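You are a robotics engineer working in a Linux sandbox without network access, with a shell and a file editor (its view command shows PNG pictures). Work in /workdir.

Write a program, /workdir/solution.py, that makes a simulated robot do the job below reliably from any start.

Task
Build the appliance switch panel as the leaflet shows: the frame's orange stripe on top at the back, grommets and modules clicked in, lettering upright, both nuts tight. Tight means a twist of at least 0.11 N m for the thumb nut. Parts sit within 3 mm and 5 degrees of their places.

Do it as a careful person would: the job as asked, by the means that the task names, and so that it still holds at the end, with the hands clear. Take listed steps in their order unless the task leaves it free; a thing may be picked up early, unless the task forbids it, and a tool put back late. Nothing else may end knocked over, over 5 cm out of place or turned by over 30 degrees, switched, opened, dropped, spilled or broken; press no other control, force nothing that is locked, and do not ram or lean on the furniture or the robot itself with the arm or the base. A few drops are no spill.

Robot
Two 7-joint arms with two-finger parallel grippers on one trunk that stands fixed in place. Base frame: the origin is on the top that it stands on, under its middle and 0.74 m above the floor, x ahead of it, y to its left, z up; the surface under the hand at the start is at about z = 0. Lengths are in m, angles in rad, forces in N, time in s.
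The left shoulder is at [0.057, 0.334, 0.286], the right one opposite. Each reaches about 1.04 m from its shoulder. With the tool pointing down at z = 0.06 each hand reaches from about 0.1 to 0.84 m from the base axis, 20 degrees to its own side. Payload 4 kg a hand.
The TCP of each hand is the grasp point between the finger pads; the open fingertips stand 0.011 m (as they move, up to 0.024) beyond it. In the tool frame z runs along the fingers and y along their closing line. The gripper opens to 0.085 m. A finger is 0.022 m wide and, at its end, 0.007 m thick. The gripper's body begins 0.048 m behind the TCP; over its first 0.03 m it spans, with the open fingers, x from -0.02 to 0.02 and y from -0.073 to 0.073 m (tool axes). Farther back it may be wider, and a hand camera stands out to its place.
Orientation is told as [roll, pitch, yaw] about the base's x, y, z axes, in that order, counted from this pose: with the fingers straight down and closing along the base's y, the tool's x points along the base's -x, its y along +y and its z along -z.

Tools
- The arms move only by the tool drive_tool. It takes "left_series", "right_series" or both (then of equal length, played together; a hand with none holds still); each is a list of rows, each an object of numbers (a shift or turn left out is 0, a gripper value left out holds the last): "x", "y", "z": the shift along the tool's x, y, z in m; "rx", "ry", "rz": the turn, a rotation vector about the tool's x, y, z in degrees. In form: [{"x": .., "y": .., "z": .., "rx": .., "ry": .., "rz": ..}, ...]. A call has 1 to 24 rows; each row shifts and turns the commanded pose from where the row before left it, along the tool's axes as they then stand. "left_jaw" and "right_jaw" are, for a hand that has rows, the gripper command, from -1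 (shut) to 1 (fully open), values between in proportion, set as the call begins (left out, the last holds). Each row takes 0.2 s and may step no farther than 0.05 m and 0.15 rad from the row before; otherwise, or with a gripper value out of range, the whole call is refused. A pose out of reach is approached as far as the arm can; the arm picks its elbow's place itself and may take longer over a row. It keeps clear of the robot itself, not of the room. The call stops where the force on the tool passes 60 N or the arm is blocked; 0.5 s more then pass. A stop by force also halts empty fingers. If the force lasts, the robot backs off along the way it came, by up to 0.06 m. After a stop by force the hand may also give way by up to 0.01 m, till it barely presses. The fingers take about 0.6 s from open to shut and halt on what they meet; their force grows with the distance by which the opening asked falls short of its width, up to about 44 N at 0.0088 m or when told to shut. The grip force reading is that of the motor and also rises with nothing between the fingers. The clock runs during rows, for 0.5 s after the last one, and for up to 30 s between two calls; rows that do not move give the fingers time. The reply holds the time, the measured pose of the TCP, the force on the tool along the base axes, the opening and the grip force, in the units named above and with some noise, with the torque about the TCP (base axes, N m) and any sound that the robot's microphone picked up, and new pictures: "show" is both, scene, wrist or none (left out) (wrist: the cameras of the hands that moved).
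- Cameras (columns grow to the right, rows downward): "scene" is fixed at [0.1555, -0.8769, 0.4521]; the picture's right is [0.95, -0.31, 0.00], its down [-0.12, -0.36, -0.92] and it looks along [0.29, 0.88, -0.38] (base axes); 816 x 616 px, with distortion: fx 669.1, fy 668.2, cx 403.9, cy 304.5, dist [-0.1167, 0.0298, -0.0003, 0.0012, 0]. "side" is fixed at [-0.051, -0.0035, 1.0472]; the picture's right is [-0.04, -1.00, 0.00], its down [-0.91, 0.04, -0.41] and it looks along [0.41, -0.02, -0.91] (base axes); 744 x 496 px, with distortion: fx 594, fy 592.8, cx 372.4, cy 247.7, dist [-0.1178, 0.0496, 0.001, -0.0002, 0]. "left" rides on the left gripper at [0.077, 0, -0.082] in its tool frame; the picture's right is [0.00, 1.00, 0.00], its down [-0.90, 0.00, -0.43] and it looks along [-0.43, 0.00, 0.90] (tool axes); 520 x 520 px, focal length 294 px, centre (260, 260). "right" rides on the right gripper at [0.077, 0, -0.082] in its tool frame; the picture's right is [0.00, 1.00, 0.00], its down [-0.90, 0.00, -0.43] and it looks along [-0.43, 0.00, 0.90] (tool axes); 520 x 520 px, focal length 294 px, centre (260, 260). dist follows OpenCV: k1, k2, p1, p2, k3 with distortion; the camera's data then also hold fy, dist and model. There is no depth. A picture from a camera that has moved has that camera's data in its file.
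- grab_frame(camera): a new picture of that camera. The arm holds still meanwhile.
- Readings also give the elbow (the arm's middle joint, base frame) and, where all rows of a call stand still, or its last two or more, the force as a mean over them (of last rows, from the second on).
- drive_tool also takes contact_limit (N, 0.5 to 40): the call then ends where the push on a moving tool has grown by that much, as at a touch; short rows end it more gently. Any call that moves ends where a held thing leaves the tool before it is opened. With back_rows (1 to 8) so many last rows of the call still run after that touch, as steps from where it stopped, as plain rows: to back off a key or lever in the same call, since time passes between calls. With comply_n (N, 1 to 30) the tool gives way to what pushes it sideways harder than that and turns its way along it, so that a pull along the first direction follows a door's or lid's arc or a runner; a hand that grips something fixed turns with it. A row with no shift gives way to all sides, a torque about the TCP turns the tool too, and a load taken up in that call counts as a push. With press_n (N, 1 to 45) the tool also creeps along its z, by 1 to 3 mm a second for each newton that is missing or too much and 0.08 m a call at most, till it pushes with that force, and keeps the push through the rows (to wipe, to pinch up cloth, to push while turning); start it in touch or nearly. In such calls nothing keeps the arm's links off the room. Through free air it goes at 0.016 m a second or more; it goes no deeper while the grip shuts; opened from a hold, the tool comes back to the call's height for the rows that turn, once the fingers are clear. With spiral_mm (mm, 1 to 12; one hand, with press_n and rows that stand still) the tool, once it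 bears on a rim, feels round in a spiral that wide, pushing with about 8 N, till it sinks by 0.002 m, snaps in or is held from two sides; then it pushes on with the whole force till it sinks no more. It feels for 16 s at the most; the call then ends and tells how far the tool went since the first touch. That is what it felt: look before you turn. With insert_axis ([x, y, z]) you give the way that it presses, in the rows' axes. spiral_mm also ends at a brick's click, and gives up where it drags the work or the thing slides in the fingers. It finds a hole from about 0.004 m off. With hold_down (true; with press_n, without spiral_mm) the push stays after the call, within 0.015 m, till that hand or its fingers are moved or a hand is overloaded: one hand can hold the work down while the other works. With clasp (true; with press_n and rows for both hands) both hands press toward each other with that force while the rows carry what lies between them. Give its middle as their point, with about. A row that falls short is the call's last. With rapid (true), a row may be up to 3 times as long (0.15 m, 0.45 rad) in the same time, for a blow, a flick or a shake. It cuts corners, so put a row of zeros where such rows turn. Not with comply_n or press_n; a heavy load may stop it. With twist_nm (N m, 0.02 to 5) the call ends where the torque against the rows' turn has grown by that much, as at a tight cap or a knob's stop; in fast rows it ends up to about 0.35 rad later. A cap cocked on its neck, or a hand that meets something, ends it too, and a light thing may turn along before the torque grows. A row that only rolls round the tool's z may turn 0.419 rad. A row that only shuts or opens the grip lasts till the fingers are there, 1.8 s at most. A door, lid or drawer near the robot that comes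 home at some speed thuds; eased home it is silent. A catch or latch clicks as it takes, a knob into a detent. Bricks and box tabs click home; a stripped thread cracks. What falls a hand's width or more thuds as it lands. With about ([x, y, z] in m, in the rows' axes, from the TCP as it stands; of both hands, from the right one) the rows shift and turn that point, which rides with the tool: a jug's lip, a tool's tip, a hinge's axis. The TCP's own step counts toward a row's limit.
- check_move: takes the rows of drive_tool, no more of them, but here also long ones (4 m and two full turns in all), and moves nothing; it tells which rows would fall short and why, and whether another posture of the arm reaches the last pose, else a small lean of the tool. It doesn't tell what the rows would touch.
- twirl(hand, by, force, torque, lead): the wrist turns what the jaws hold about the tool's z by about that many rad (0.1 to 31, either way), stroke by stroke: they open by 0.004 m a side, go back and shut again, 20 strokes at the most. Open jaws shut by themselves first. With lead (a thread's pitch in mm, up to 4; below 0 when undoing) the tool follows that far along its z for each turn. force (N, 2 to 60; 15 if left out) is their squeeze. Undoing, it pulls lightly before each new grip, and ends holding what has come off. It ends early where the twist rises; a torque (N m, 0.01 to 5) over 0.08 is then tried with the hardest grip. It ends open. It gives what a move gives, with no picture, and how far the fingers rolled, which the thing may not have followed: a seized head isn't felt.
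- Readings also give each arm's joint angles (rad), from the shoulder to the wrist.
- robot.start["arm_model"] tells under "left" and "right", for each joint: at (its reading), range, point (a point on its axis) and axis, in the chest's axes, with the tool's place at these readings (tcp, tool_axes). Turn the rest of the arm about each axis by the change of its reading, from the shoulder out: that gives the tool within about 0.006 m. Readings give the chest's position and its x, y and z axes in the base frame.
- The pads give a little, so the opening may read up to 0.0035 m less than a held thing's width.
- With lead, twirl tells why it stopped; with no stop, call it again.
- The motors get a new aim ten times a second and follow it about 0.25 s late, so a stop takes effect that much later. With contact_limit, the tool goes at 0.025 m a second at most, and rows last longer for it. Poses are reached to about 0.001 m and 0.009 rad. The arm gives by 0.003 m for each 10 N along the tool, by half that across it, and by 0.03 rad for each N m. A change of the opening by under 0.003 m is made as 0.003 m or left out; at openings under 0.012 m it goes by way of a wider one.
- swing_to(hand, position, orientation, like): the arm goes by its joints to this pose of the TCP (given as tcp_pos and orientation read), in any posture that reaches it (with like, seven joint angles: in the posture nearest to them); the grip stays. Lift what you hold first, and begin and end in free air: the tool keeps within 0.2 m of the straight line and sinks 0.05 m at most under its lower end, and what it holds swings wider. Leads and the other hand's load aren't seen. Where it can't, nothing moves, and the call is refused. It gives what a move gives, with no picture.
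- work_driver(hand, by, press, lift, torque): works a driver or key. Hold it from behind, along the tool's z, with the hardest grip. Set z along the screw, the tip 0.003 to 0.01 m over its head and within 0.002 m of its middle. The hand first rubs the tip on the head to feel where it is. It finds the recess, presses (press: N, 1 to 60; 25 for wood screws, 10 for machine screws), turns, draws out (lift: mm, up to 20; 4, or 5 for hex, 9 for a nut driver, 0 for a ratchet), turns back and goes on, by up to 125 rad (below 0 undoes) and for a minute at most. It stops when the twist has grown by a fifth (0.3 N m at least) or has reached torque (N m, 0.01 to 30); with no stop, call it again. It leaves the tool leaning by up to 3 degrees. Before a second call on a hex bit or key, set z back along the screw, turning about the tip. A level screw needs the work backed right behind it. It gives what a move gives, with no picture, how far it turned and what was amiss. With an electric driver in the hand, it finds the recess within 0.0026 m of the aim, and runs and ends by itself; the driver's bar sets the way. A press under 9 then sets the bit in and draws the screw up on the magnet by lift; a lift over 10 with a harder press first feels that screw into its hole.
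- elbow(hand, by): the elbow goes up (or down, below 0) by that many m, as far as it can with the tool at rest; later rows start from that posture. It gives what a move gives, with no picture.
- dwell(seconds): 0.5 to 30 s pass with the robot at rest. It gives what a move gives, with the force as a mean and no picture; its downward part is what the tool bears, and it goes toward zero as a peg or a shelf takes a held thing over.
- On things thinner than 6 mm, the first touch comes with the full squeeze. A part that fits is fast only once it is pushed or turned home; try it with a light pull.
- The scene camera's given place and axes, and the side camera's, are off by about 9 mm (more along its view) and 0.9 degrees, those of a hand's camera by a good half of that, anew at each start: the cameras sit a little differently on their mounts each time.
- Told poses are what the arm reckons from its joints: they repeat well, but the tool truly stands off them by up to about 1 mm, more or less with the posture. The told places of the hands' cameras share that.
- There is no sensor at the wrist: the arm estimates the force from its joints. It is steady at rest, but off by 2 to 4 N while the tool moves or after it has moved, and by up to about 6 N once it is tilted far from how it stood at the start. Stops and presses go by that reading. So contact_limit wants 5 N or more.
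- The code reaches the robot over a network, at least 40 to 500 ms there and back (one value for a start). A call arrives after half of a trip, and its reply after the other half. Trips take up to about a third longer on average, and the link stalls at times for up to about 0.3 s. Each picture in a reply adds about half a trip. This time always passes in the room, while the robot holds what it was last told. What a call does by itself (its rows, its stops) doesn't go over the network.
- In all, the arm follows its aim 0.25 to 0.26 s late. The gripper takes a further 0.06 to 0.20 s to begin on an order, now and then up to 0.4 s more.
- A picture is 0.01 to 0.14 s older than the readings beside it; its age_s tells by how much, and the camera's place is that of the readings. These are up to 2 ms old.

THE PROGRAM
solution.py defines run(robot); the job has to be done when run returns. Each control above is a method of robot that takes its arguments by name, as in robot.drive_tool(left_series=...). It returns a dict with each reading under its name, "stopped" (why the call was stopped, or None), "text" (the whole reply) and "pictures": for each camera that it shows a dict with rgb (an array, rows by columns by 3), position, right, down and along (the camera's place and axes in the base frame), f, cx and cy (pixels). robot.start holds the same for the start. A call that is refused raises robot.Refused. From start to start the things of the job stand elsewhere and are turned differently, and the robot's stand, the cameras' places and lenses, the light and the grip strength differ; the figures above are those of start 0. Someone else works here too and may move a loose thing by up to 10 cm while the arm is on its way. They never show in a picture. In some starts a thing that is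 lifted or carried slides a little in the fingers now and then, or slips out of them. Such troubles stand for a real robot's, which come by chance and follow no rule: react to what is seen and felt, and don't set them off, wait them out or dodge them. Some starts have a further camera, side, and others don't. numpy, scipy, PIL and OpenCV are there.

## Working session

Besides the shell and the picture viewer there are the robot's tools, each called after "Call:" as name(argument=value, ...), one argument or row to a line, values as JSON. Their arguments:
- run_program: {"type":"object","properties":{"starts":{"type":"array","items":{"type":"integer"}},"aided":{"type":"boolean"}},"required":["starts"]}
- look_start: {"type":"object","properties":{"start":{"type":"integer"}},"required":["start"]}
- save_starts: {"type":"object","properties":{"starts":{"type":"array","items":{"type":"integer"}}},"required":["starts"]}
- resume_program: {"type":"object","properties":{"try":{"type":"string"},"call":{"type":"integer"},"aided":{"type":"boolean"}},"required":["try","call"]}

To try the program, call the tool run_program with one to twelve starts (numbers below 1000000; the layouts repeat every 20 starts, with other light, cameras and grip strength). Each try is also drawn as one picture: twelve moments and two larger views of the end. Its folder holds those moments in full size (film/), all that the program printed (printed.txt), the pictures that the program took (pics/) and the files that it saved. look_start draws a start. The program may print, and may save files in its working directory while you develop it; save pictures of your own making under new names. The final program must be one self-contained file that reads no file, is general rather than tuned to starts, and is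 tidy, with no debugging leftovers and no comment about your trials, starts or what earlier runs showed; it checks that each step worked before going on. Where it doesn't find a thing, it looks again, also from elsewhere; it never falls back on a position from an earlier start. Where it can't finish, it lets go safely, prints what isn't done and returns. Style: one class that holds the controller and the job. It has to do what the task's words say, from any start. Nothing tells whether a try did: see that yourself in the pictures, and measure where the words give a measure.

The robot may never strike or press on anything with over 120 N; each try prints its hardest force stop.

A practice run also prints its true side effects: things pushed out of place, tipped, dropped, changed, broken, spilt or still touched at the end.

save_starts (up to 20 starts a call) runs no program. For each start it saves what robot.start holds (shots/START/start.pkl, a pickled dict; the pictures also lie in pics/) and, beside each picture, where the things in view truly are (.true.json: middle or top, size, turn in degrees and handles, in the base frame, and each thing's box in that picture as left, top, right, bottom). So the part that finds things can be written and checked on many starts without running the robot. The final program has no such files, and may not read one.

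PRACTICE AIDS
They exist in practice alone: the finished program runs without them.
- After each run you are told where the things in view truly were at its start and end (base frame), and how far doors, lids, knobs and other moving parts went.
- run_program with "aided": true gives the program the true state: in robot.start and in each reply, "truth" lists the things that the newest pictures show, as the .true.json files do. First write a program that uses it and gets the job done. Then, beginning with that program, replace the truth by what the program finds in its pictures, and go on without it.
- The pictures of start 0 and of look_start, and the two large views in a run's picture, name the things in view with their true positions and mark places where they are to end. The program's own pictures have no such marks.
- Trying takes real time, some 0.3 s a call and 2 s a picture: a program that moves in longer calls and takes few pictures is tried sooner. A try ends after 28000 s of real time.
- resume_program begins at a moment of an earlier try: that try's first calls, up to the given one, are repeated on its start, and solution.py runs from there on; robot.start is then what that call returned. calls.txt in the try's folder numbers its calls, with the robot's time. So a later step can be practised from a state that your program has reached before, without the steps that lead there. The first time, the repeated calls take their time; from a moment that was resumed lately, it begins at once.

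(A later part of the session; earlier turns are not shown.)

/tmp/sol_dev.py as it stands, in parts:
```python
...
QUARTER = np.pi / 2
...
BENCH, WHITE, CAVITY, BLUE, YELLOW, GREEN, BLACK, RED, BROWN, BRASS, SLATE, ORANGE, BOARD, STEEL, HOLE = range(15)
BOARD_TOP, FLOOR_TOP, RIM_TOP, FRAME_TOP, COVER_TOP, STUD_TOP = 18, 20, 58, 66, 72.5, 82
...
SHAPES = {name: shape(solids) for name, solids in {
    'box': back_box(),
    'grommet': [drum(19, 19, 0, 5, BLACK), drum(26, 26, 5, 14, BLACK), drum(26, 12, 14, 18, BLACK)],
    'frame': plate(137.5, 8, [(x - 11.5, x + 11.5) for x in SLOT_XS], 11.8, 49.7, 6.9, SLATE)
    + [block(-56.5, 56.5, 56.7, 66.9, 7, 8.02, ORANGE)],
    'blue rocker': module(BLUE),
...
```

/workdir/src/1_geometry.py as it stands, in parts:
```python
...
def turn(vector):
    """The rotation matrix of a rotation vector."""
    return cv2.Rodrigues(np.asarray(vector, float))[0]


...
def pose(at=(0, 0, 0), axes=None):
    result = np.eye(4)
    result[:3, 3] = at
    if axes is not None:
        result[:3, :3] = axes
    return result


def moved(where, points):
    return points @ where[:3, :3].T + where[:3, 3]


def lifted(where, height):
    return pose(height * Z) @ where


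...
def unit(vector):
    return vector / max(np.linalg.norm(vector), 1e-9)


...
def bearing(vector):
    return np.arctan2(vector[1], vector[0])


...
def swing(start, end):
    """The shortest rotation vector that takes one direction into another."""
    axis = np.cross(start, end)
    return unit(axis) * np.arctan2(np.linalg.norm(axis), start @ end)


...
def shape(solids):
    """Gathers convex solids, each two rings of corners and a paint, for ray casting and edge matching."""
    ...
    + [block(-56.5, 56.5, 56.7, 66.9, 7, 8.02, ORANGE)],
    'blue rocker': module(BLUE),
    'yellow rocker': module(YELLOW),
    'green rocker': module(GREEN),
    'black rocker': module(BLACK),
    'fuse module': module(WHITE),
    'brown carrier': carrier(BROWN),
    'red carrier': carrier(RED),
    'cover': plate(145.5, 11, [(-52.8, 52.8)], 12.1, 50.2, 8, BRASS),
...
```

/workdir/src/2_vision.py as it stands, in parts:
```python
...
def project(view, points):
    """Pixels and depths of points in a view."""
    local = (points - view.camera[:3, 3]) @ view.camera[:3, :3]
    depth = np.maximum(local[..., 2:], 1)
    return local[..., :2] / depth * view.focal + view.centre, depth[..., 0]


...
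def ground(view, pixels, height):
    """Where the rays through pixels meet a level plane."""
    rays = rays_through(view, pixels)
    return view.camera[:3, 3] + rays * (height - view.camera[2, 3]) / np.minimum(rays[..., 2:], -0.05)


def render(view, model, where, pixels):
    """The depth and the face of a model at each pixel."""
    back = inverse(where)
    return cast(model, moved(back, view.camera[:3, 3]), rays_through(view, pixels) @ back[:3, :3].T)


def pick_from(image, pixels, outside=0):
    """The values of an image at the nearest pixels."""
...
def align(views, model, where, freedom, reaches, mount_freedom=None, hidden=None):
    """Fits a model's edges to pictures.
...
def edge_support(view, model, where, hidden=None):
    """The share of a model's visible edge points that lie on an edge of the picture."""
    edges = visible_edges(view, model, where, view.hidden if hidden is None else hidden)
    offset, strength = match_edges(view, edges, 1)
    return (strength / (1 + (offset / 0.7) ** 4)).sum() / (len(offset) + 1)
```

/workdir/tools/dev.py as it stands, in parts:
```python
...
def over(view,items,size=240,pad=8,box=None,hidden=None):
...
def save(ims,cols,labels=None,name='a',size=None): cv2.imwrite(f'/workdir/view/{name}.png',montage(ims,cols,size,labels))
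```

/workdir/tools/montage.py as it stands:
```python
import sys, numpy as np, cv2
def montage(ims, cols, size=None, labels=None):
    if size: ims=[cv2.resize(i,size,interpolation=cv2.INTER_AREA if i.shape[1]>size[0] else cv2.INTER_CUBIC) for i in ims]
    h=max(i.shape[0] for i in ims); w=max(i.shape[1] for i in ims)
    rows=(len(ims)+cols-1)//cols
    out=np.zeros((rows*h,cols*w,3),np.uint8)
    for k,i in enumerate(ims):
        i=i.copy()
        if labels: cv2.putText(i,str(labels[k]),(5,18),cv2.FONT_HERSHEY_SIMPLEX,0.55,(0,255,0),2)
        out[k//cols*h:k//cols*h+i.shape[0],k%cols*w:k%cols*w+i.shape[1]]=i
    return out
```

View /workdir/view/a.png

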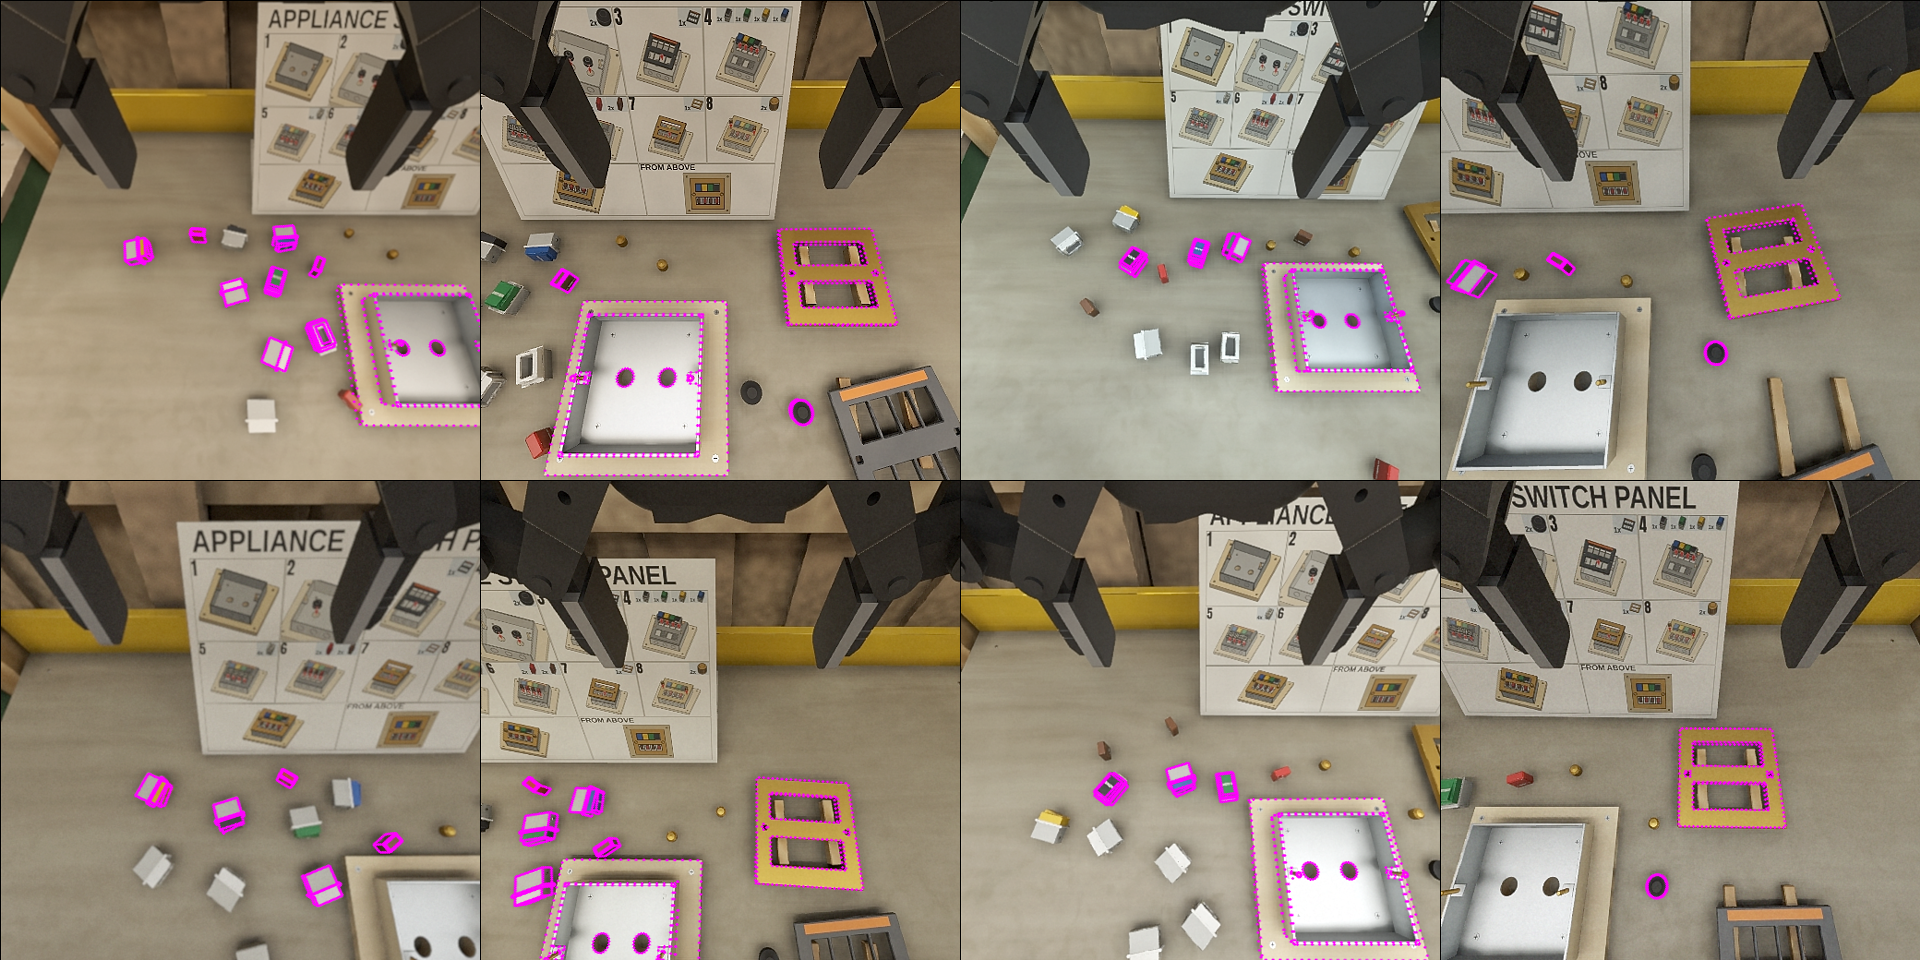

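```bash
cat > /tmp/c2.py <<'E'
exec(open('/workdir/tools/dev.py').read())
D=pickle.load(open('/tmp/startfits.pkl','rb'))
names='BENCH WHITE CAVITY BLUE YELLOW GREEN BLACK RED BROWN BRASS SLATE ORANGE BOARD STEEL HOLE'.split()
S={i:[] for i in range(15)}
uv=np.stack(np.meshgrid(np.arange(520.),np.arange(520.)),-1)
rng=np.random.default_rng(0)
for n,h,v,items in D:
    lg=np.log(cv2.GaussianBlur(v.rgb,(0,0),0.7)+12)
    f=np.stack([lg.mean(2),lg[...,0]-lg[...,2],lg[...,1]-(lg[...,0]+lg[...,2])/2],-1)
    # bench = smooth pixels in upper part
    g=cv2.blur(np.linalg.norm(cv2.Laplacian(cv2.GaussianBlur(lg,(0,0),2),-1),axis=2),(9,9))
    m=(g<0.003); m[270:]=0
    ref=np.median(f[m],0); f=f-ref
    if n<6: print(n,h,ref,m.sum(),f[m].std(0))
    S[0].append(f[m][rng.choice(m.sum(),100)])
    for k,T in items:
        px=project(v,moved(T,SHAPES[k].corners))[0];a=np.clip(px.min(0).astype(int)-4,0,519);b=np.clip(px.max(0).astype(int)+5,1,520)
        u=uv[a[1]:b[1],a[0]:b[0]];face=render(v,SHAPES[k],T,u.reshape(-1,2))[1].reshape(u.shape[:2]);P=np.where(face<0,0,SHAPES[k].paints[face])
        for p in np.unique(P):
            mm=cv2.erode((P==p).astype('u1'),np.ones((3,3)))>0; mm&=~v.hidden[a[1]:b[1],a[0]:b[0]]
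            if mm.sum()>3: S[p].append(f[a[1]:b[1],a[0]:b[0]][mm][rng.choice(mm.sum(),40)])
im=np.full((900,1800,3),255,'u1')
cols=[(120,140,160),(200,200,0),(128,128,0),(255,0,0),(0,220,220),(0,160,0),(0,0,0),(0,0,255),(30,60,120),(0,140,200),(150,80,150),(0,100,255),(255,0,255),(255,170,170),(90,90,90)]
for p in S:
    a=np.vstack(S[p]);print(names[p].ljust(7),len(S[p]),*[np.percentile(a[:,i],[3,25,50,75,97]) for i in range(3)])
    for x in a[rng.choice(len(a),min(len(a),1500))]:
        cv2.circle(im,(int(450+x[1]*300),int(250-x[0]*330)),1,cols[p],-1);cv2.circle(im,(int(1350+x[1]*300),int(450-x[2]*600)),1,cols[p],-1)
    cv2.putText(im,names[p],(5,20+20*p),0,.6,cols[p],2)
cv2.imwrite('/workdir/view/a.png',im)
E
cd /workdir; time python3 /tmp/c2.py
```

```text
0 left [5.01 0.33 0.05] 92601 [0.14 0.05 0.02]
0 right [4.93 0.31 0.05] 49587 [0.22 0.11 0.02]
1 left [5.12 0.1  0.06] 87601 [0.09 0.04 0.01]
1 right [4.86 0.18 0.05] 56095 [0.2  0.08 0.02]
2 left [4.82 0.26 0.05] 75391 [0.15 0.07 0.01]
2 right [4.85 0.3  0.06] 56972 [0.18 0.09 0.02]
3 left [5.07 0.2  0.04] 72723 [0.15 0.06 0.01]
3 right [4.89 0.21 0.05] 48359 [0.19 0.08 0.02]
4 left [4.89 0.12 0.03] 92087 [0.1  0.05 0.01]
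4 right [4.91 0.19 0.01] 54950 [0.15 0.06 0.01]
5 left [5.02 0.3  0.05] 60269 [0.13 0.07 0.01]
5 right [5.02 0.27 0.06] 85629 [0.11 0.08 0.02]
BENCH   275 [-0.53 -0.27 -0.15 -0.03  0.23] [-0.14 -0.01  0.02  0.04  0.09] [-0.03 -0.    0.    0.01  0.02]
WHITE   123 [-0.58  0.04  0.24  0.31  0.46] [-0.21 -0.18 -0.16 -0.12 -0.03] [-0.04 -0.03 -0.03 -0.02 -0.  ]
CAVITY  20 [-0.88 -0.62 -0.5  -0.35  0.31] [-0.16 -0.13 -0.11 -0.1  -0.04] [-0.04 -0.03 -0.02 -0.02 -0.01]
BLUE    21 [-0.92 -0.55 -0.42 -0.35 -0.  ] [-1.24 -1.13 -1.03 -0.85 -0.42] [-0.13 -0.1  -0.09 -0.07 -0.05]
YELLOW  14 [-0.76 -0.4  -0.24 -0.13  0.09] [0.5  0.95 1.22 1.47 1.71] [0.13 0.36 0.49 0.61 0.72]
GREEN   22 [-1.11 -0.64 -0.53 -0.42 -0.11] [-0.46 -0.42 -0.37 -0.26 -0.05] [0.11 0.41 0.51 0.56 0.63]
BLACK   38 [-1.29 -1.06 -0.96 -0.81 -0.21] [-0.22 -0.18 -0.15 -0.13 -0.03] [-0.06 -0.04 -0.04 -0.03 -0.01]
RED     24 [-1.18 -0.84 -0.59 -0.4  -0.03] [0.3  0.65 0.83 0.96 1.12] [-0.54 -0.47 -0.41 -0.31 -0.14]
BROWN   29 [-1.29 -1.02 -0.72 -0.51 -0.27] [0.06 0.32 0.4  0.46 0.59] [-0.09 -0.07 -0.05 -0.03  0.  ]
BRASS   35 [-0.7  -0.42 -0.26 -0.09  0.19] [0.16 0.46 0.66 0.76 0.88] [0.02 0.1  0.16 0.22 0.25]
SLATE   2 [-0.71 -0.35 -0.32 -0.26 -0.21] [-0.23 -0.21 -0.2  -0.19 -0.08] [-0.06 -0.05 -0.04 -0.03 -0.02]
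ORANGE  2 [-0.15 -0.11 -0.06 -0.01  0.02] [0.55 0.67 0.78 0.97 1.02] [-0.02  0.01  0.03  0.06  0.08]
BOARD   21 [-0.33  0.09  0.18  0.26  0.37] [-0.12  0.03  0.06  0.09  0.15] [-0.02  0.    0.01  0.01  0.02]
STEEL   20 [-0.46 -0.04  0.24  0.43  0.62] [-0.29 -0.24 -0.21 -0.19  0.09] [-0.05 -0.04 -0.03 -0.02  0.01]
HOLE    20 [-1.09 -0.9  -0.77 -0.65 -0.37] [-0.12 -0.04  0.03  0.15  0.26] [-0.04 -0.02 -0.01  0.01  0.03]
real	0m5.437s
user	0m5.154s
sys	0m0.865s
```

View /workdir/view/a.png

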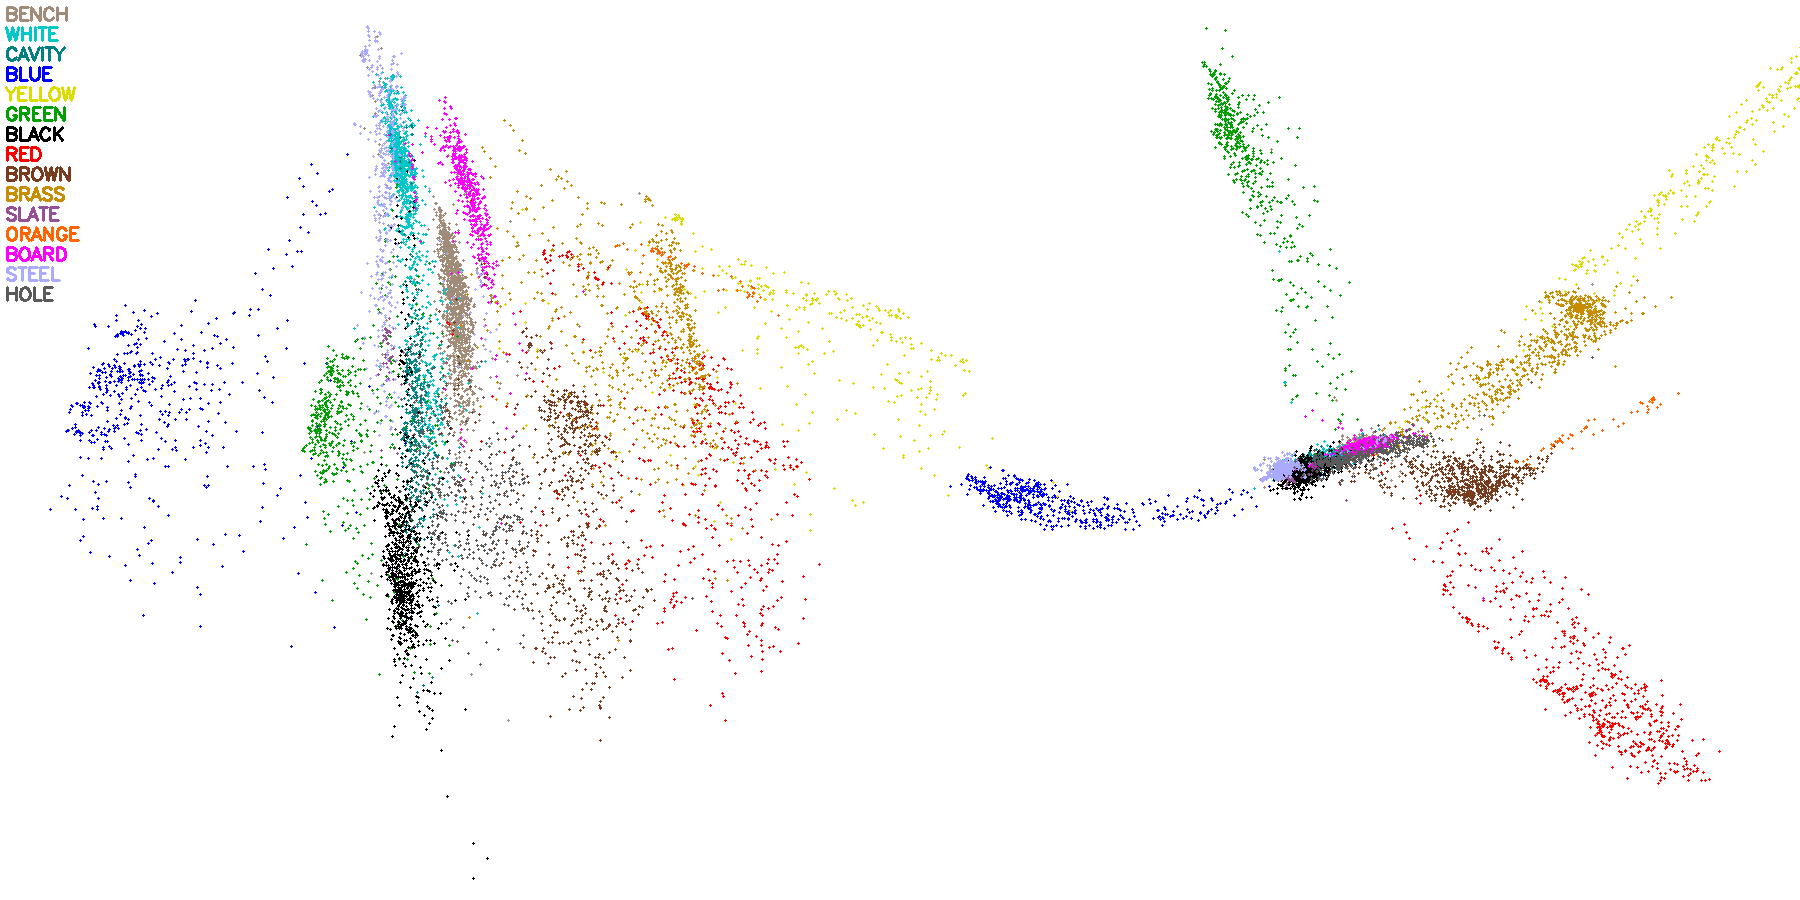

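```bash
cd /workdir/src; cat > 3_detect.py <<'E'


# How each paint looks beside the bench: lightness and its spread, warmth, greenness,
# and the spread along and across its hue.
LOOKS = {
    BENCH: (-0.15, 0.28, 0.0, 0.0, 0.035, 0.014),
    WHITE: (0.0, 0.38, -0.135, -0.027, 0.04, 0.016),
    CAVITY: (-0.5, 0.4, -0.15, -0.027, 0.05, 0.018),
    BLUE: (-0.5, 0.35, -0.95, -0.1, 0.26, 0.05),
    YELLOW: (-0.3, 0.3, 1.2, 0.48, 0.3, 0.05),
    GREEN: (-0.6, 0.35, -0.38, 0.45, 0.16, 0.06),
    BLACK: (-1.15, 0.26, -0.25, -0.04, 0.07, 0.025),
    RED: (-0.65, 0.35, 0.72, -0.39, 0.22, 0.06),
    BROWN: (-0.85, 0.3, 0.31, -0.05, 0.09, 0.03),
    BRASS: (-0.25, 0.35, 0.65, 0.16, 0.17, 0.04),
    SLATE: (-0.55, 0.32, -0.24, -0.04, 0.05, 0.018),
    ORANGE: (-0.1, 0.25, 0.8, 0.03, 0.17, 0.04),
    BOARD: (0.15, 0.25, 0.09, 0.012, 0.035, 0.014),
    STEEL: (0.1, 0.4, -0.19, -0.036, 0.05, 0.018),
    HOLE: (-0.8, 0.25, 0.0, 0.0, 0.12, 0.025),
}

# The ways in which a thing can lie, as its direction that then points down.
FLAT, OVERTURNED = (0, 0, -1), (0, 0, 1)
RESTS = {
    'box': [FLAT], 'frame': [FLAT], 'cover': [FLAT],
    'grommet': [FLAT, OVERTURNED, (1, 0, 0)],
    'nut': [FLAT, OVERTURNED, (1, 0, 0)],
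    'carrier': [FLAT, (1, 0, 0), (0, 1, 0), OVERTURNED],
    'module': [FLAT, (1, 0, -0.075), (0, 1, -0.135), OVERTURNED],
    'rocker': [FLAT, (1, 0, -0.075), (-1, 0, -0.075), (0, 1, -0.135), (0, -1, -0.135), (0, 0.13, 1)],
}
KEY_PAINT = {'box': BOARD, 'grommet': BLACK, 'frame': SLATE, 'blue rocker': BLUE, 'yellow rocker': YELLOW,
             'green rocker': GREEN, 'black rocker': BLACK, 'fuse module': WHITE, 'brown carrier': BROWN,
             'red carrier': RED, 'cover': BRASS, 'nut': BRASS}
LYING = np.diag([0.01, 0.01, 0.2, 5, 5, 0.2])
LOOSE = np.diag([0.1, 0.1, 0.1, 6, 6, 6])


def family(kind):
    return kind.split()[-1]


def tints(rgb):
    """Lightness, warmth and greenness of each pixel, on a logarithmic scale."""
    red, green, blue = np.moveaxis(np.log(cv2.GaussianBlur(rgb, (0, 0), 0.7) + 12), 2, 0)
    light = (red + green + blue) / 3
    return np.stack([light, red - blue + 0.1 * light, green - (red + blue) / 2], 2)


def likeness(view, paint):
    """How much each pixel looks like a paint, from 0 to 1."""
    if paint not in view.likeness:
        light, light_spread, warmth, green, along, across = LOOKS[paint]
        hue = unit(np.array([warmth, green] if np.hypot(warmth, green) > 0.3 else [1, 0.17]))
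        scale = np.array([[1 / light_spread, 0, 0], [0, *hue / along], [0, -hue[1] / across, hue[0] / across]])
        shift = -scale @ (view.bench + (light, warmth, green))
        distance = np.square(cv2.transform(view.tints, np.c_[scale, shift])).sum(2)
        view.likeness[paint] = 1 / (1 + (distance / 9) ** 3)
    return view.likeness[paint]


def evidence(view, paint):
    """What each pixel says for a thing of this paint being there rather than none."""
    return (likeness(view, paint) - 0.4 - 0.3 * likeness(view, BENCH)) * ~view.hidden


def laid(model, down, angle, at):
    """The pose of a model that lies with one direction down and its middle over a point."""
    down = unit(np.array(down, float))
    axes = turn(angle * Z) @ turn(np.pi * X if down[2] > 0.999 else swing(down, -Z))
    middle = axes @ model.middle
    return pose(at - middle * (1, 1, 0) - Z * (model.corners @ axes[2]).min(), axes)


def patch(view, point, radius, cells):
    """A square grid of pixels round a point, no finer than the picture, and its step."""
    centre, depth = project(view, point)
    half = radius * view.focal / depth * 1.15
    step = max(2 * half / cells, 1)
    line = np.arange(-np.ceil(half / step), np.ceil(half / step) + 1) * step
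    return np.stack(np.meshgrid(line, line), 2) + np.rint(centre), step


def seeds(view, kind, height):
    """Points of a level where the picture has about a thing's worth of its paint, the likeliest first."""
    model = SHAPES[kind]
    level = height + model.middle[2]
    size = model.radius * view.focal / (view.camera[2, 3] - level)
    shrink = max(size / 6, 1)
    paint = cv2.resize(likeness(view, KEY_PAINT[kind]) * ~view.hidden, None, fx=1 / shrink, fy=1 / shrink,
                       interpolation=cv2.INTER_AREA)
    near, wide = (cv2.GaussianBlur(paint, (0, 0), size / shrink * k, borderType=cv2.BORDER_CONSTANT)
                  for k in ((0.8, 2.4) if model.radius > 50 else (0.4, 1.2)))
    peak = near - wide * (model.radius < 50)
    v, u = np.nonzero((peak == cv2.dilate(peak, np.ones((9, 9), np.uint8))) & (peak > 0.07))
    order = np.argsort(-peak[v, u])
    return ground(view, (np.c_[u, v][order] + 0.5) * shrink - 0.5, level) * (1, 1, 0) + height * Z


def guesses(view, kind, at, count):
    """The poses near a point in which a thing's paints cover the picture best."""
    model = SHAPES[kind]
    middle = at + model.middle[2] * Z
    pixels, step = patch(view, middle, model.radius, 44 if model.radius > 50 else 30)
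    slack = int(len(pixels) * 0.4)
    line = np.arange(-(len(pixels) // 2) - slack, len(pixels) // 2 + slack + 1) * step
    centre = pixels[len(pixels) // 2, len(pixels) // 2]
    window = np.stack(np.meshgrid(line, line), 2) + centre
    maps = {paint: pick_from(cv2.blur(evidence(view, paint), (int(step),) * 2), window)
            for paint in np.unique(model.paints)}
    found = []
    for down in RESTS[family(kind)]:
        plain = down in (FLAT, OVERTURNED) and family(kind) not in ('rocker', 'frame')
        stride = 5 if model.radius > 50 else 15
        angles = [0] if plain and kind in ('nut', 'grommet') else np.arange(0, 180 if plain else 360, stride)
        tried = []
        for angle in np.radians(angles):
            where = laid(model, down, angle, at)
            face = render(view, model, where, pixels.reshape(-1, 2))[1].reshape(pixels.shape[:2])
            worth = sum(cv2.matchTemplate(image, np.float32((model.paints[face] == paint) & (face >= 0)), cv2.TM_CCORR)
                        for paint, image in maps.items())
            _, best, _, corner = cv2.minMaxLoc(worth)
            shift = np.diff(ground(view, centre + np.outer([0, step], np.subtract(corner, slack)), middle[2]), axis=0)
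            tried.append((best, pose(shift[0]) @ where))
        found += [guess for k, guess in enumerate(tried)
                  if guess[0] >= max(tried[k - 1][0], tried[(k + 1) % len(tried)][0])]
    found.sort(key=lambda guess: -guess[0])
    return [where for worth, where in found[:count] if worth > max(0.6 * found[0][0], 0)]


def appraise(view, kind, where, grid):
    """How well a thing in a pose explains a grid of pixels."""
    model = SHAPES[kind]
    pixels = grid.reshape(-1, 2)
    face = render(view, model, where, pixels)[1]
    seen = ~pick_from(view.hidden, pixels, True)
    inside = (face >= 0) & seen
    match, leak = np.zeros(len(face)), np.zeros(len(face))
    for paint in np.unique(model.paints[face[inside]]):
        like = pick_from(likeness(view, paint), pixels)
        match[model.paints[face] == paint] = like[model.paints[face] == paint]
        leak = np.maximum(leak, like)
    silhouette = np.uint8(face >= 0).reshape(grid.shape[:2])
    near, far = (cv2.dilate(silhouette, np.ones((size, size), np.uint8)).ravel() > 0 for size in (3, 9))
    border = far & ~near & seen
    bench = pick_from(likeness(view, BENCH), pixels)
    region = np.unique(np.c_[np.rint(model.normals * 4), model.paints], axis=0, return_inverse=True)[1][face] + 1
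    region = (region * (face >= 0))[seen]
    colours = pick_from(view.tints, pixels)[seen] * (1, 2, 2)
    means = np.stack([np.bincount(region, channel) for channel in colours.T], 1)
    means /= np.maximum(np.bincount(region), 1)[:, None]
    area = (np.linalg.norm(grid[0, 1] - grid[0, 0]) * project(view, where[:3, 3])[1] / view.focal) ** 2
    return Record(kind=kind, where=where, shown=inside.sum() / max((face >= 0).sum(), 1),
                  match=match[inside].sum() / max(inside.sum(), 1),
                  leak=(leak * (1 - bench))[border].sum() / max(border.sum(), 1),
                  worth=(match - 0.4 - 0.3 * bench)[inside].sum() * area,
                  mottle=np.linalg.norm(colours - means[region], axis=1).sum() * area,
                  edges=edge_support(view, model, where))


def candidates(view, kind, at, count=8):
    """A thing's likely poses near a point, fitted to the edges and appraised."""
    model = SHAPES[kind]
    large = model.radius > 50
    found = [align([view], model, where, LOOSE if large else LYING, (5, 3, 2, 1.5, 1) if large else (2.5, 1.5, 1, 1))
             for where in guesses(view, kind, at + 12 * Z * (kind in ('frame', 'cover')), count)]
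    if not found:
        return []
    grid = patch(view, moved(found[0], model.middle), model.radius * 1.2, 90)[0]
    return [appraise(view, kind, where, grid) for where in found]
E
cat >> /workdir/tools/dev.py <<'E'
def rawview(p):
    A=Rotation.from_matrix(np.stack([p['right'],p['down'],p['along']],1)).as_matrix()
    v=Record(rgb=p['rgb'].astype('f4'),camera=pose(np.array(p['position'])*1000,A),focal=p['f'],centre=np.array([259.5,259.5]),likeness={})
    v.hidden=np.zeros((520,520),bool); v.hidden[305:,:160]=1; v.hidden[305:,360:]=1; v.hidden[470:]=1
    v.tints=tints(v.rgb); uv=np.stack(np.meshgrid(np.arange(0,520.,4),np.arange(0,520.,4)),-1); P=ground(v,uv,0)
    m=(P[...,0]>100)&(P[...,0]<580)&(abs(P[...,1])<550)&~v.hidden[::4,::4]; v.bench=np.median(v.tints[::4,::4][m],0)
    return v
def truthpose(t):
    n=t['name'];k=[k for k in SHAPES if all(w in n for w in k.split())][0]
    if 'rocker' in n: k=' '.join(n.split()[:2])
    if 'carrier' in n: k=n.split()[0]+' carrier'
    c=np.array(t['centre'])*1000;y=np.radians(t['yaw'])
    R=turn(Z*y) if t['tilt']<45 else turn(Z*(y+np.pi))@turn(Y*np.radians(t['tilt']))
    return k,pose(c-R@SHAPES[k].middle,R)
def show(c): return '%s %s yaw %.0f up %.2f shown %.2f match %.2f leak %.2f worth %.0f mottle %.0f edges %.2f'%(c.kind,np.round(c.where[:3,3]),np.degrees(bearing(c.where[:3,0] if abs(c.where[2,2])>.7 else c.where[:3,2])),c.where[2,2],c.shown,c.match,c.leak,c.worth,c.mottle,c.edges)
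E
cat > /tmp/c3.py <<'E'
exec(open('/workdir/tools/dev.py').read())
ims=[]
for n in range(20):
    s=pickle.load(open(f'/workdir/shots/{n}/start.pkl','rb')); v=rawview(s['pictures']['right']); t=time.time()
    C=[c for at in seeds(v,'box',0)[:2] for c in candidates(v,'box',at,3)]
    C.sort(key=lambda c:-c.edges*c.match*c.shown)
    print(n,'%.1fs'%(time.time()-t),show(C[0]) if C else None,[round(c.edges,2) for c in C[1:]])
    ims.append(over(v,[('box',c.where) for c in C[:1]],300,box=(260,260,520)))
save(ims,7)
E
cd /workdir; export OMP_NUM_THREADS=1 OPENBLAS_NUM_THREADS=1; time python3 /tmp/c3.py
```

```text
0 0.5s box [337. -37.  -2.] yaw 90 up 1.00 shown 0.93 match 0.73 leak 0.16 worth 11126 mottle 43118 edges 0.42 [np.float64(0.38), np.float64(0.24)]
1 0.2s None []
2 0.2s None []
3 0.6s box [315.  17.  -2.] yaw 82 up 1.00 shown 0.90 match 0.84 leak 0.03 worth 17216 mottle 27603 edges 0.32 [np.float64(0.33), np.float64(0.28)]
4 0.2s None []
5 0.2s None []
6 0.4s box [361. -38.   1.] yaw 90 up 1.00 shown 1.00 match 0.92 leak 0.06 worth 22834 mottle 39793 edges 0.55 [np.float64(0.39), np.float64(0.24)]
7 0.4s box [330. -45.   8.] yaw -1 up 1.00 shown 0.83 match 0.81 leak 0.03 worth 13959 mottle 33846 edges 0.36 [np.float64(0.34), np.float64(0.25)]
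8 0.3s box [374. 101.  -7.] yaw 89 up 1.00 shown 1.00 match 0.96 leak 0.00 worth 21152 mottle 39983 edges 0.85 [np.float64(0.39)]
9 0.6s box [323. -55.  12.] yaw 46 up 0.99 shown 0.80 match 0.57 leak 0.08 worth 1516 mottle 34491 edges 0.31 [np.float64(0.22), np.float64(0.16)]
10 0.3s box [ 687. -523.    1.] yaw 15 up 1.00 shown 0.34 match 0.85 leak 0.14 worth 2524 mottle 70813 edges 0.08 [np.float64(0.07)]
11 0.3s box [304. 107.  -8.] yaw 91 up 1.00 shown 1.00 match 0.77 leak 0.07 worth 13093 mottle 43878 edges 0.44 [np.float64(0.32)]
12 0.2s None []
13 0.4s box [302. 112.   5.] yaw 90 up 1.00 shown 1.00 match 0.70 leak 0.05 worth 9179 mottle 33615 edges 0.45 [np.float64(0.32), np.float64(0.18)]
14 0.4s box [356. -61.   1.] yaw 109 up 1.00 shown 0.99 match 0.67 leak 0.14 worth 8932 mottle 46024 edges 0.28 [np.float64(0.26), np.float64(0.23)]
15 0.3s box [313. 112.  -3.] yaw 178 up 1.00 shown 1.00 match 0.91 leak 0.04 worth 20323 mottle 44522 edges 0.34 [np.float64(0.3)]
16 0.4s box [ 355. -141.    3.] yaw 80 up 1.00 shown 0.88 match 0.51 leak 0.16 worth -1466 mottle 53244 edges 0.24 [np.float64(0.21), np.float64(0.19)]
17 0.4s box [352.  10.  -6.] yaw 91 up 1.00 shown 0.94 match 0.75 leak 0.14 worth 12017 mottle 37606 edges 0.42 [np.float64(0.36), np.float64(0.23)]
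18 0.2s None []
19 0.2s None []
real	0m8.041s
user	0m6.992s
sys	0m0.425s
```

```bash
cat >> /workdir/tools/dev.py <<'E'
COLS=np.array([(120,140,160),(255,255,255),(128,128,0),(255,0,0),(0,230,230),(0,160,0),(40,40,40),(0,0,255),(30,60,120),(0,140,200),(150,80,150),(0,100,255),(255,0,255),(255,200,170),(90,90,90)],'u1')
def classes(v,paints=(BENCH,WHITE,BLUE,YELLOW,GREEN,BLACK,RED,BROWN,BRASS,SLATE,ORANGE,BOARD)):
    L=np.stack([likeness(v,p) for p in paints],2); im=COLS[np.array(paints)[L.argmax(2)]].copy(); im[L.max(2)<0.5]=(0,255,128); im[v.hidden]//=3
    return im[::-1,::-1].copy()
E
cat > /tmp/c4.py <<'E'
exec(open('/workdir/tools/dev.py').read())
ims=[]
for n,h in ((0,'right'),(1,'left'),(4,'right'),(5,'left'),(11,'left'),(12,'right'),(14,'right'),(19,'left')):
    s=pickle.load(open(f'/workdir/shots/{n}/start.pkl','rb')); v=rawview(s['pictures'][h]); ims.append(classes(v)[130:]); print(v.bench)
save(ims,4,size=(470,352))
E
cd /workdir; python3 /tmp/c4.py
```

```text
[4.86 0.8  0.05]
[5.07 0.61 0.06]
[4.87 0.68 0.01]
[4.98 0.8  0.05]
[4.87 0.65 0.02]
[4.9  0.71 0.02]
[5.13 0.83 0.03]
[5.18 0.74 0.04]
```

View /workdir/view/a.png

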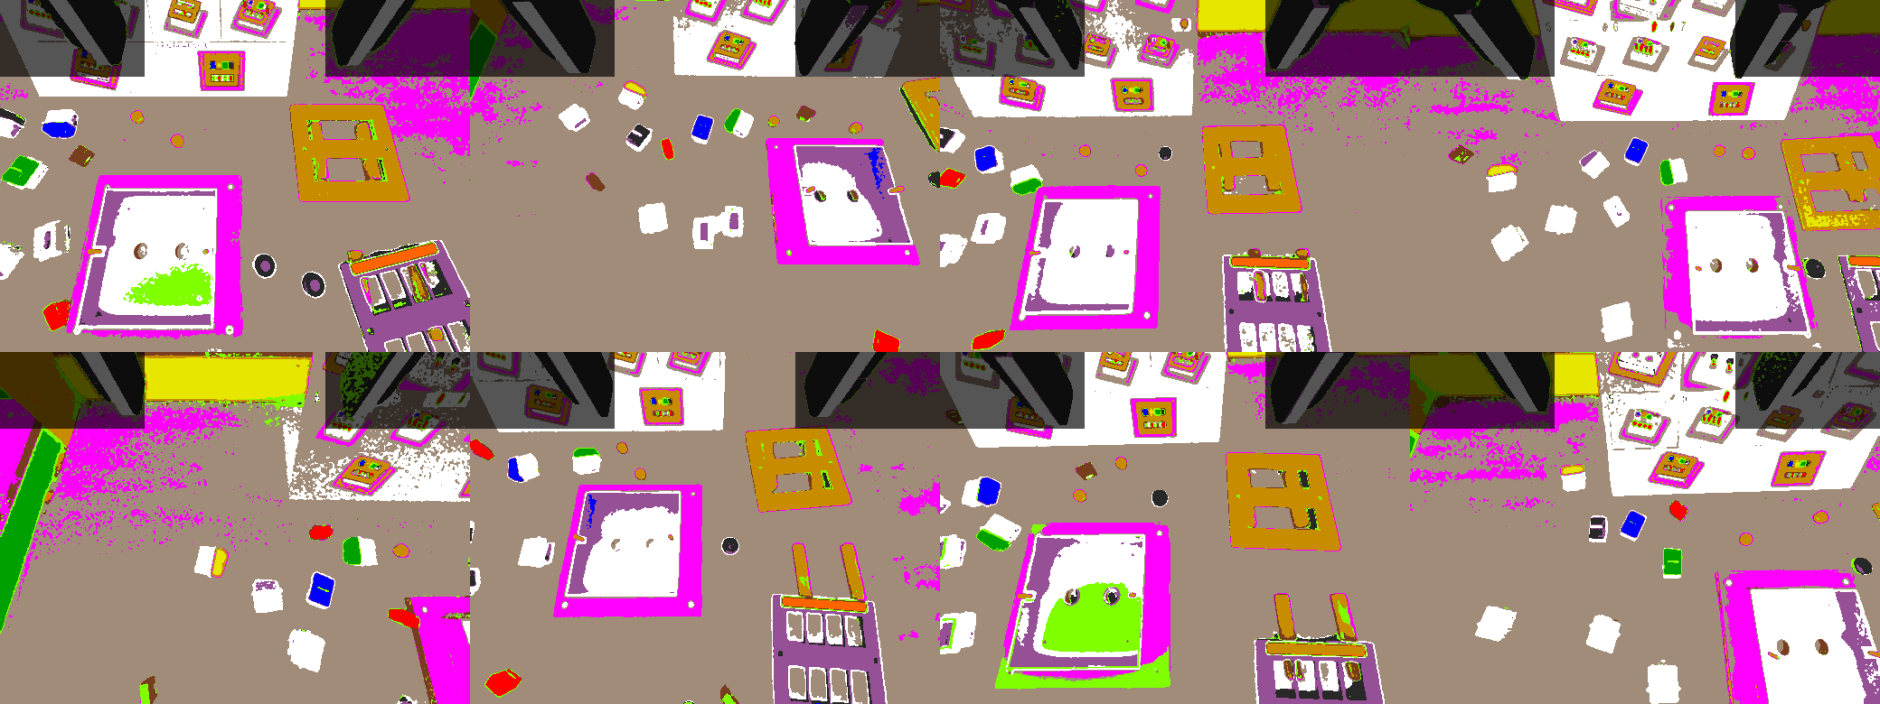

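```bash
cd /workdir/src; python3 - <<'E'
s=open('3_detect.py').read()
s=s.replace('''def appraise(''','''def outline_guesses(view, kind, at, spread):
    """The poses near a point in which the rectangles of a large thing lie best on the picture's edges."""
    cell = 2.5
    line = np.arange(-spread - 110, spread + 110, cell)
    grid = np.stack(np.meshgrid(line, line, 0), 3)[:, :, 0]
    image = view.tints @ np.float32([1, 1, 0])
    image[view.hidden] = np.nan
    best, where = -1, None
    for angle in np.radians(np.arange(0, 180 if kind == 'box' else 90, 2)):
        level, worth = pose(at * (1, 1, 0), turn(angle * Z)), 0
        for height, *half in OUTLINES[kind]:
            pixels = np.float32(project(view, moved(lifted(level, height), grid))[0])
            top = cv2.remap(image, pixels, None, cv2.INTER_LINEAR, borderValue=np.nan)
            for axis, (offset, length) in zip((1, 0), (half, half[::-1])):
                step = np.nan_to_num(np.abs(np.gradient(top, axis=axis))).clip(0, 0.1)
                side = cv2.blur(step, (2, int(2 * length / cell))[::1 if axis else -1])
                worth = worth + sum(np.roll(side, sign * round(offset / cell), axis) for sign in (-1, 1))
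        worth[np.abs(grid).max(2) > spread] = 0
        if worth.max() > best:
            best, where = worth.max(), level @ pose(grid.reshape(-1, 3)[worth.argmax()])
    where = lifted(where, OUTLINES[kind][0][0] - SHAPES[kind].span[2, 1]) if kind != 'box' else where
    return [where @ pose(axes=turn(k * QUARTER * Z)) for k in range(4 if kind == 'frame' else 2)]


def appraise(''')
s=s.replace('''    large = model.radius > 50
    found = [align([view], model, where, LOOSE if large else LYING, (5, 3, 2, 1.5, 1) if large else (2.5, 1.5, 1, 1))
             for where in guesses(view, kind, at + 12 * Z * (kind in ('frame', 'cover')), count)]
''','''    if kind in OUTLINES:
        freedom, spread = (LYING + np.diag([0, 0, 0, 0, 0, 6]), 250) if kind == 'box' else (LOOSE, 45)
        found = [align([view], model, where, freedom, (4, 3, 2, 1.5, 1, 1))
                 for where in outline_guesses(view, kind, at, spread)]
    else:
        found = [align([view], model, where, LYING, (2.5, 1.5, 1, 1)) for where in guesses(view, kind, at, count)]
''')
s=s.replace('''    'box': [FLAT], 'frame': [FLAT], 'cover': [FLAT],
''','')
s=s.replace('''KEY_PAINT = {'box': BOARD, 'grommet\'''','''# The height and the half sizes of the rectangles by which the large things are found.
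OUTLINES = {'box': [(BOARD_TOP, 100, 95), (RIM_TOP, 69, 69)], 'frame': [(21, 69, 69)], 'cover': [(22, 73, 73)]}
KEY_PAINT = {'grommet\'''')
s=s.replace("model.radius, 44 if model.radius > 50 else 30)","model.radius, 30)")
s=s.replace("family(kind) not in ('rocker', 'frame')\n        stride = 5 if model.radius > 50 else 15\n","family(kind) != 'rocker'\n").replace("360, stride)","360, 15)")
open('3_detect.py','w').write(s)
E
cat > /tmp/c3.py <<'E'
exec(open('/workdir/tools/dev.py').read())
for n in range(20):
    s=pickle.load(open(f'/workdir/shots/{n}/start.pkl','rb')); v=rawview(s['pictures']['right']); t=time.time()
    C=candidates(v,'box',np.array([340.,0,0]))
    C.sort(key=lambda c:-c.edges)
    print(n,'%.1fs'%(time.time()-t),show(C[0]) if C else None,[float(round(c.edges,2)) for c in C[1:]])
E
cd /workdir; export OMP_NUM_THREADS=1 OPENBLAS_NUM_THREADS=1; time python3 /tmp/c3.py
```

```text
0 1.9s box [355. -36.   7.] yaw 90 up 1.00 shown 1.00 match 0.93 leak 0.01 worth 21064 mottle 40332 edges 0.93 [0.47]
1 1.3s box [364.  60.   3.] yaw 90 up 1.00 shown 0.97 match 0.87 leak 0.02 worth 20190 mottle 29208 edges 0.88 [0.6]
2 1.2s box [ 376. -175.    3.] yaw 176 up 1.00 shown 1.00 match 0.18 leak 0.15 worth -16619 mottle 55181 edges 0.26 [0.24]
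3 1.2s box [316.  13.   5.] yaw -180 up 1.00 shown 0.86 match 0.83 leak 0.04 worth 16079 mottle 27416 edges 0.46 [0.44]
4 1.2s box [368.  62.  -5.] yaw 90 up 1.00 shown 1.00 match 0.95 leak 0.01 worth 22263 mottle 34872 edges 0.72 [0.36]
5 1.2s box [ 360. -230.   -1.] yaw 1 up 1.00 shown 0.95 match 0.17 leak 0.07 worth -17136 mottle 48288 edges 0.26 [0.23]
6 1.2s box [362. -37.   1.] yaw 90 up 1.00 shown 1.00 match 0.94 leak 0.07 worth 23498 mottle 38350 edges 0.85 [0.48]
7 1.2s box [312. -37.   1.] yaw 90 up 1.00 shown 0.75 match 0.95 leak 0.00 worth 19279 mottle 27657 edges 0.82 [0.46]
8 1.3s box [374. 101.  -8.] yaw 89 up 1.00 shown 1.00 match 0.96 leak 0.00 worth 21172 mottle 39897 edges 0.84 [0.37]
9 1.3s box [ 528. -143.    2.] yaw 47 up 1.00 shown 1.00 match 0.21 leak 0.10 worth -14049 mottle 61405 edges 0.22 [0.2]
10 1.2s box [365. -88.   3.] yaw 90 up 1.00 shown 0.81 match 0.88 leak 0.02 worth 15968 mottle 18267 edges 0.89 [0.58]
11 1.3s box [315. 107.  -8.] yaw 90 up 1.00 shown 1.00 match 0.93 leak 0.03 worth 21161 mottle 41375 edges 0.93 [0.39]
12 1.3s box [364.  60.   0.] yaw 90 up 1.00 shown 1.00 match 0.95 leak 0.03 worth 20482 mottle 42621 edges 0.88 [0.41]
13 1.3s box [316. 112.  -2.] yaw 90 up 1.00 shown 1.00 match 0.93 leak 0.01 worth 21061 mottle 32280 edges 0.86 [0.41]
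14 1.5s box [356. -43.   1.] yaw 91 up 1.00 shown 1.00 match 0.83 leak 0.01 worth 18047 mottle 33959 edges 0.81 [0.41]
15 1.3s box [311. 108.   2.] yaw 90 up 1.00 shown 1.00 match 0.94 leak 0.00 worth 22130 mottle 42317 edges 0.91 [0.48]
16 1.7s box [ 485. -105.    1.] yaw 79 up 1.00 shown 1.00 match 0.19 leak 0.21 worth -14740 mottle 69698 edges 0.28 [0.19]
17 1.8s box [370.  10.  -4.] yaw 91 up 1.00 shown 1.00 match 0.93 leak 0.03 worth 21513 mottle 36696 edges 0.80 [0.46]
18 1.2s box [500. -97.   4.] yaw 85 up 1.00 shown 1.00 match 0.18 leak 0.43 worth -19000 mottle 80239 edges 0.24 [0.23]
19 1.2s box [259.  14.  10.] yaw 90 up 1.00 shown 0.52 match 0.87 leak 0.03 worth 10401 mottle 16426 edges 0.61 [0.38]
real	0m27.936s
user	0m24.702s
sys	0m0.661s
```

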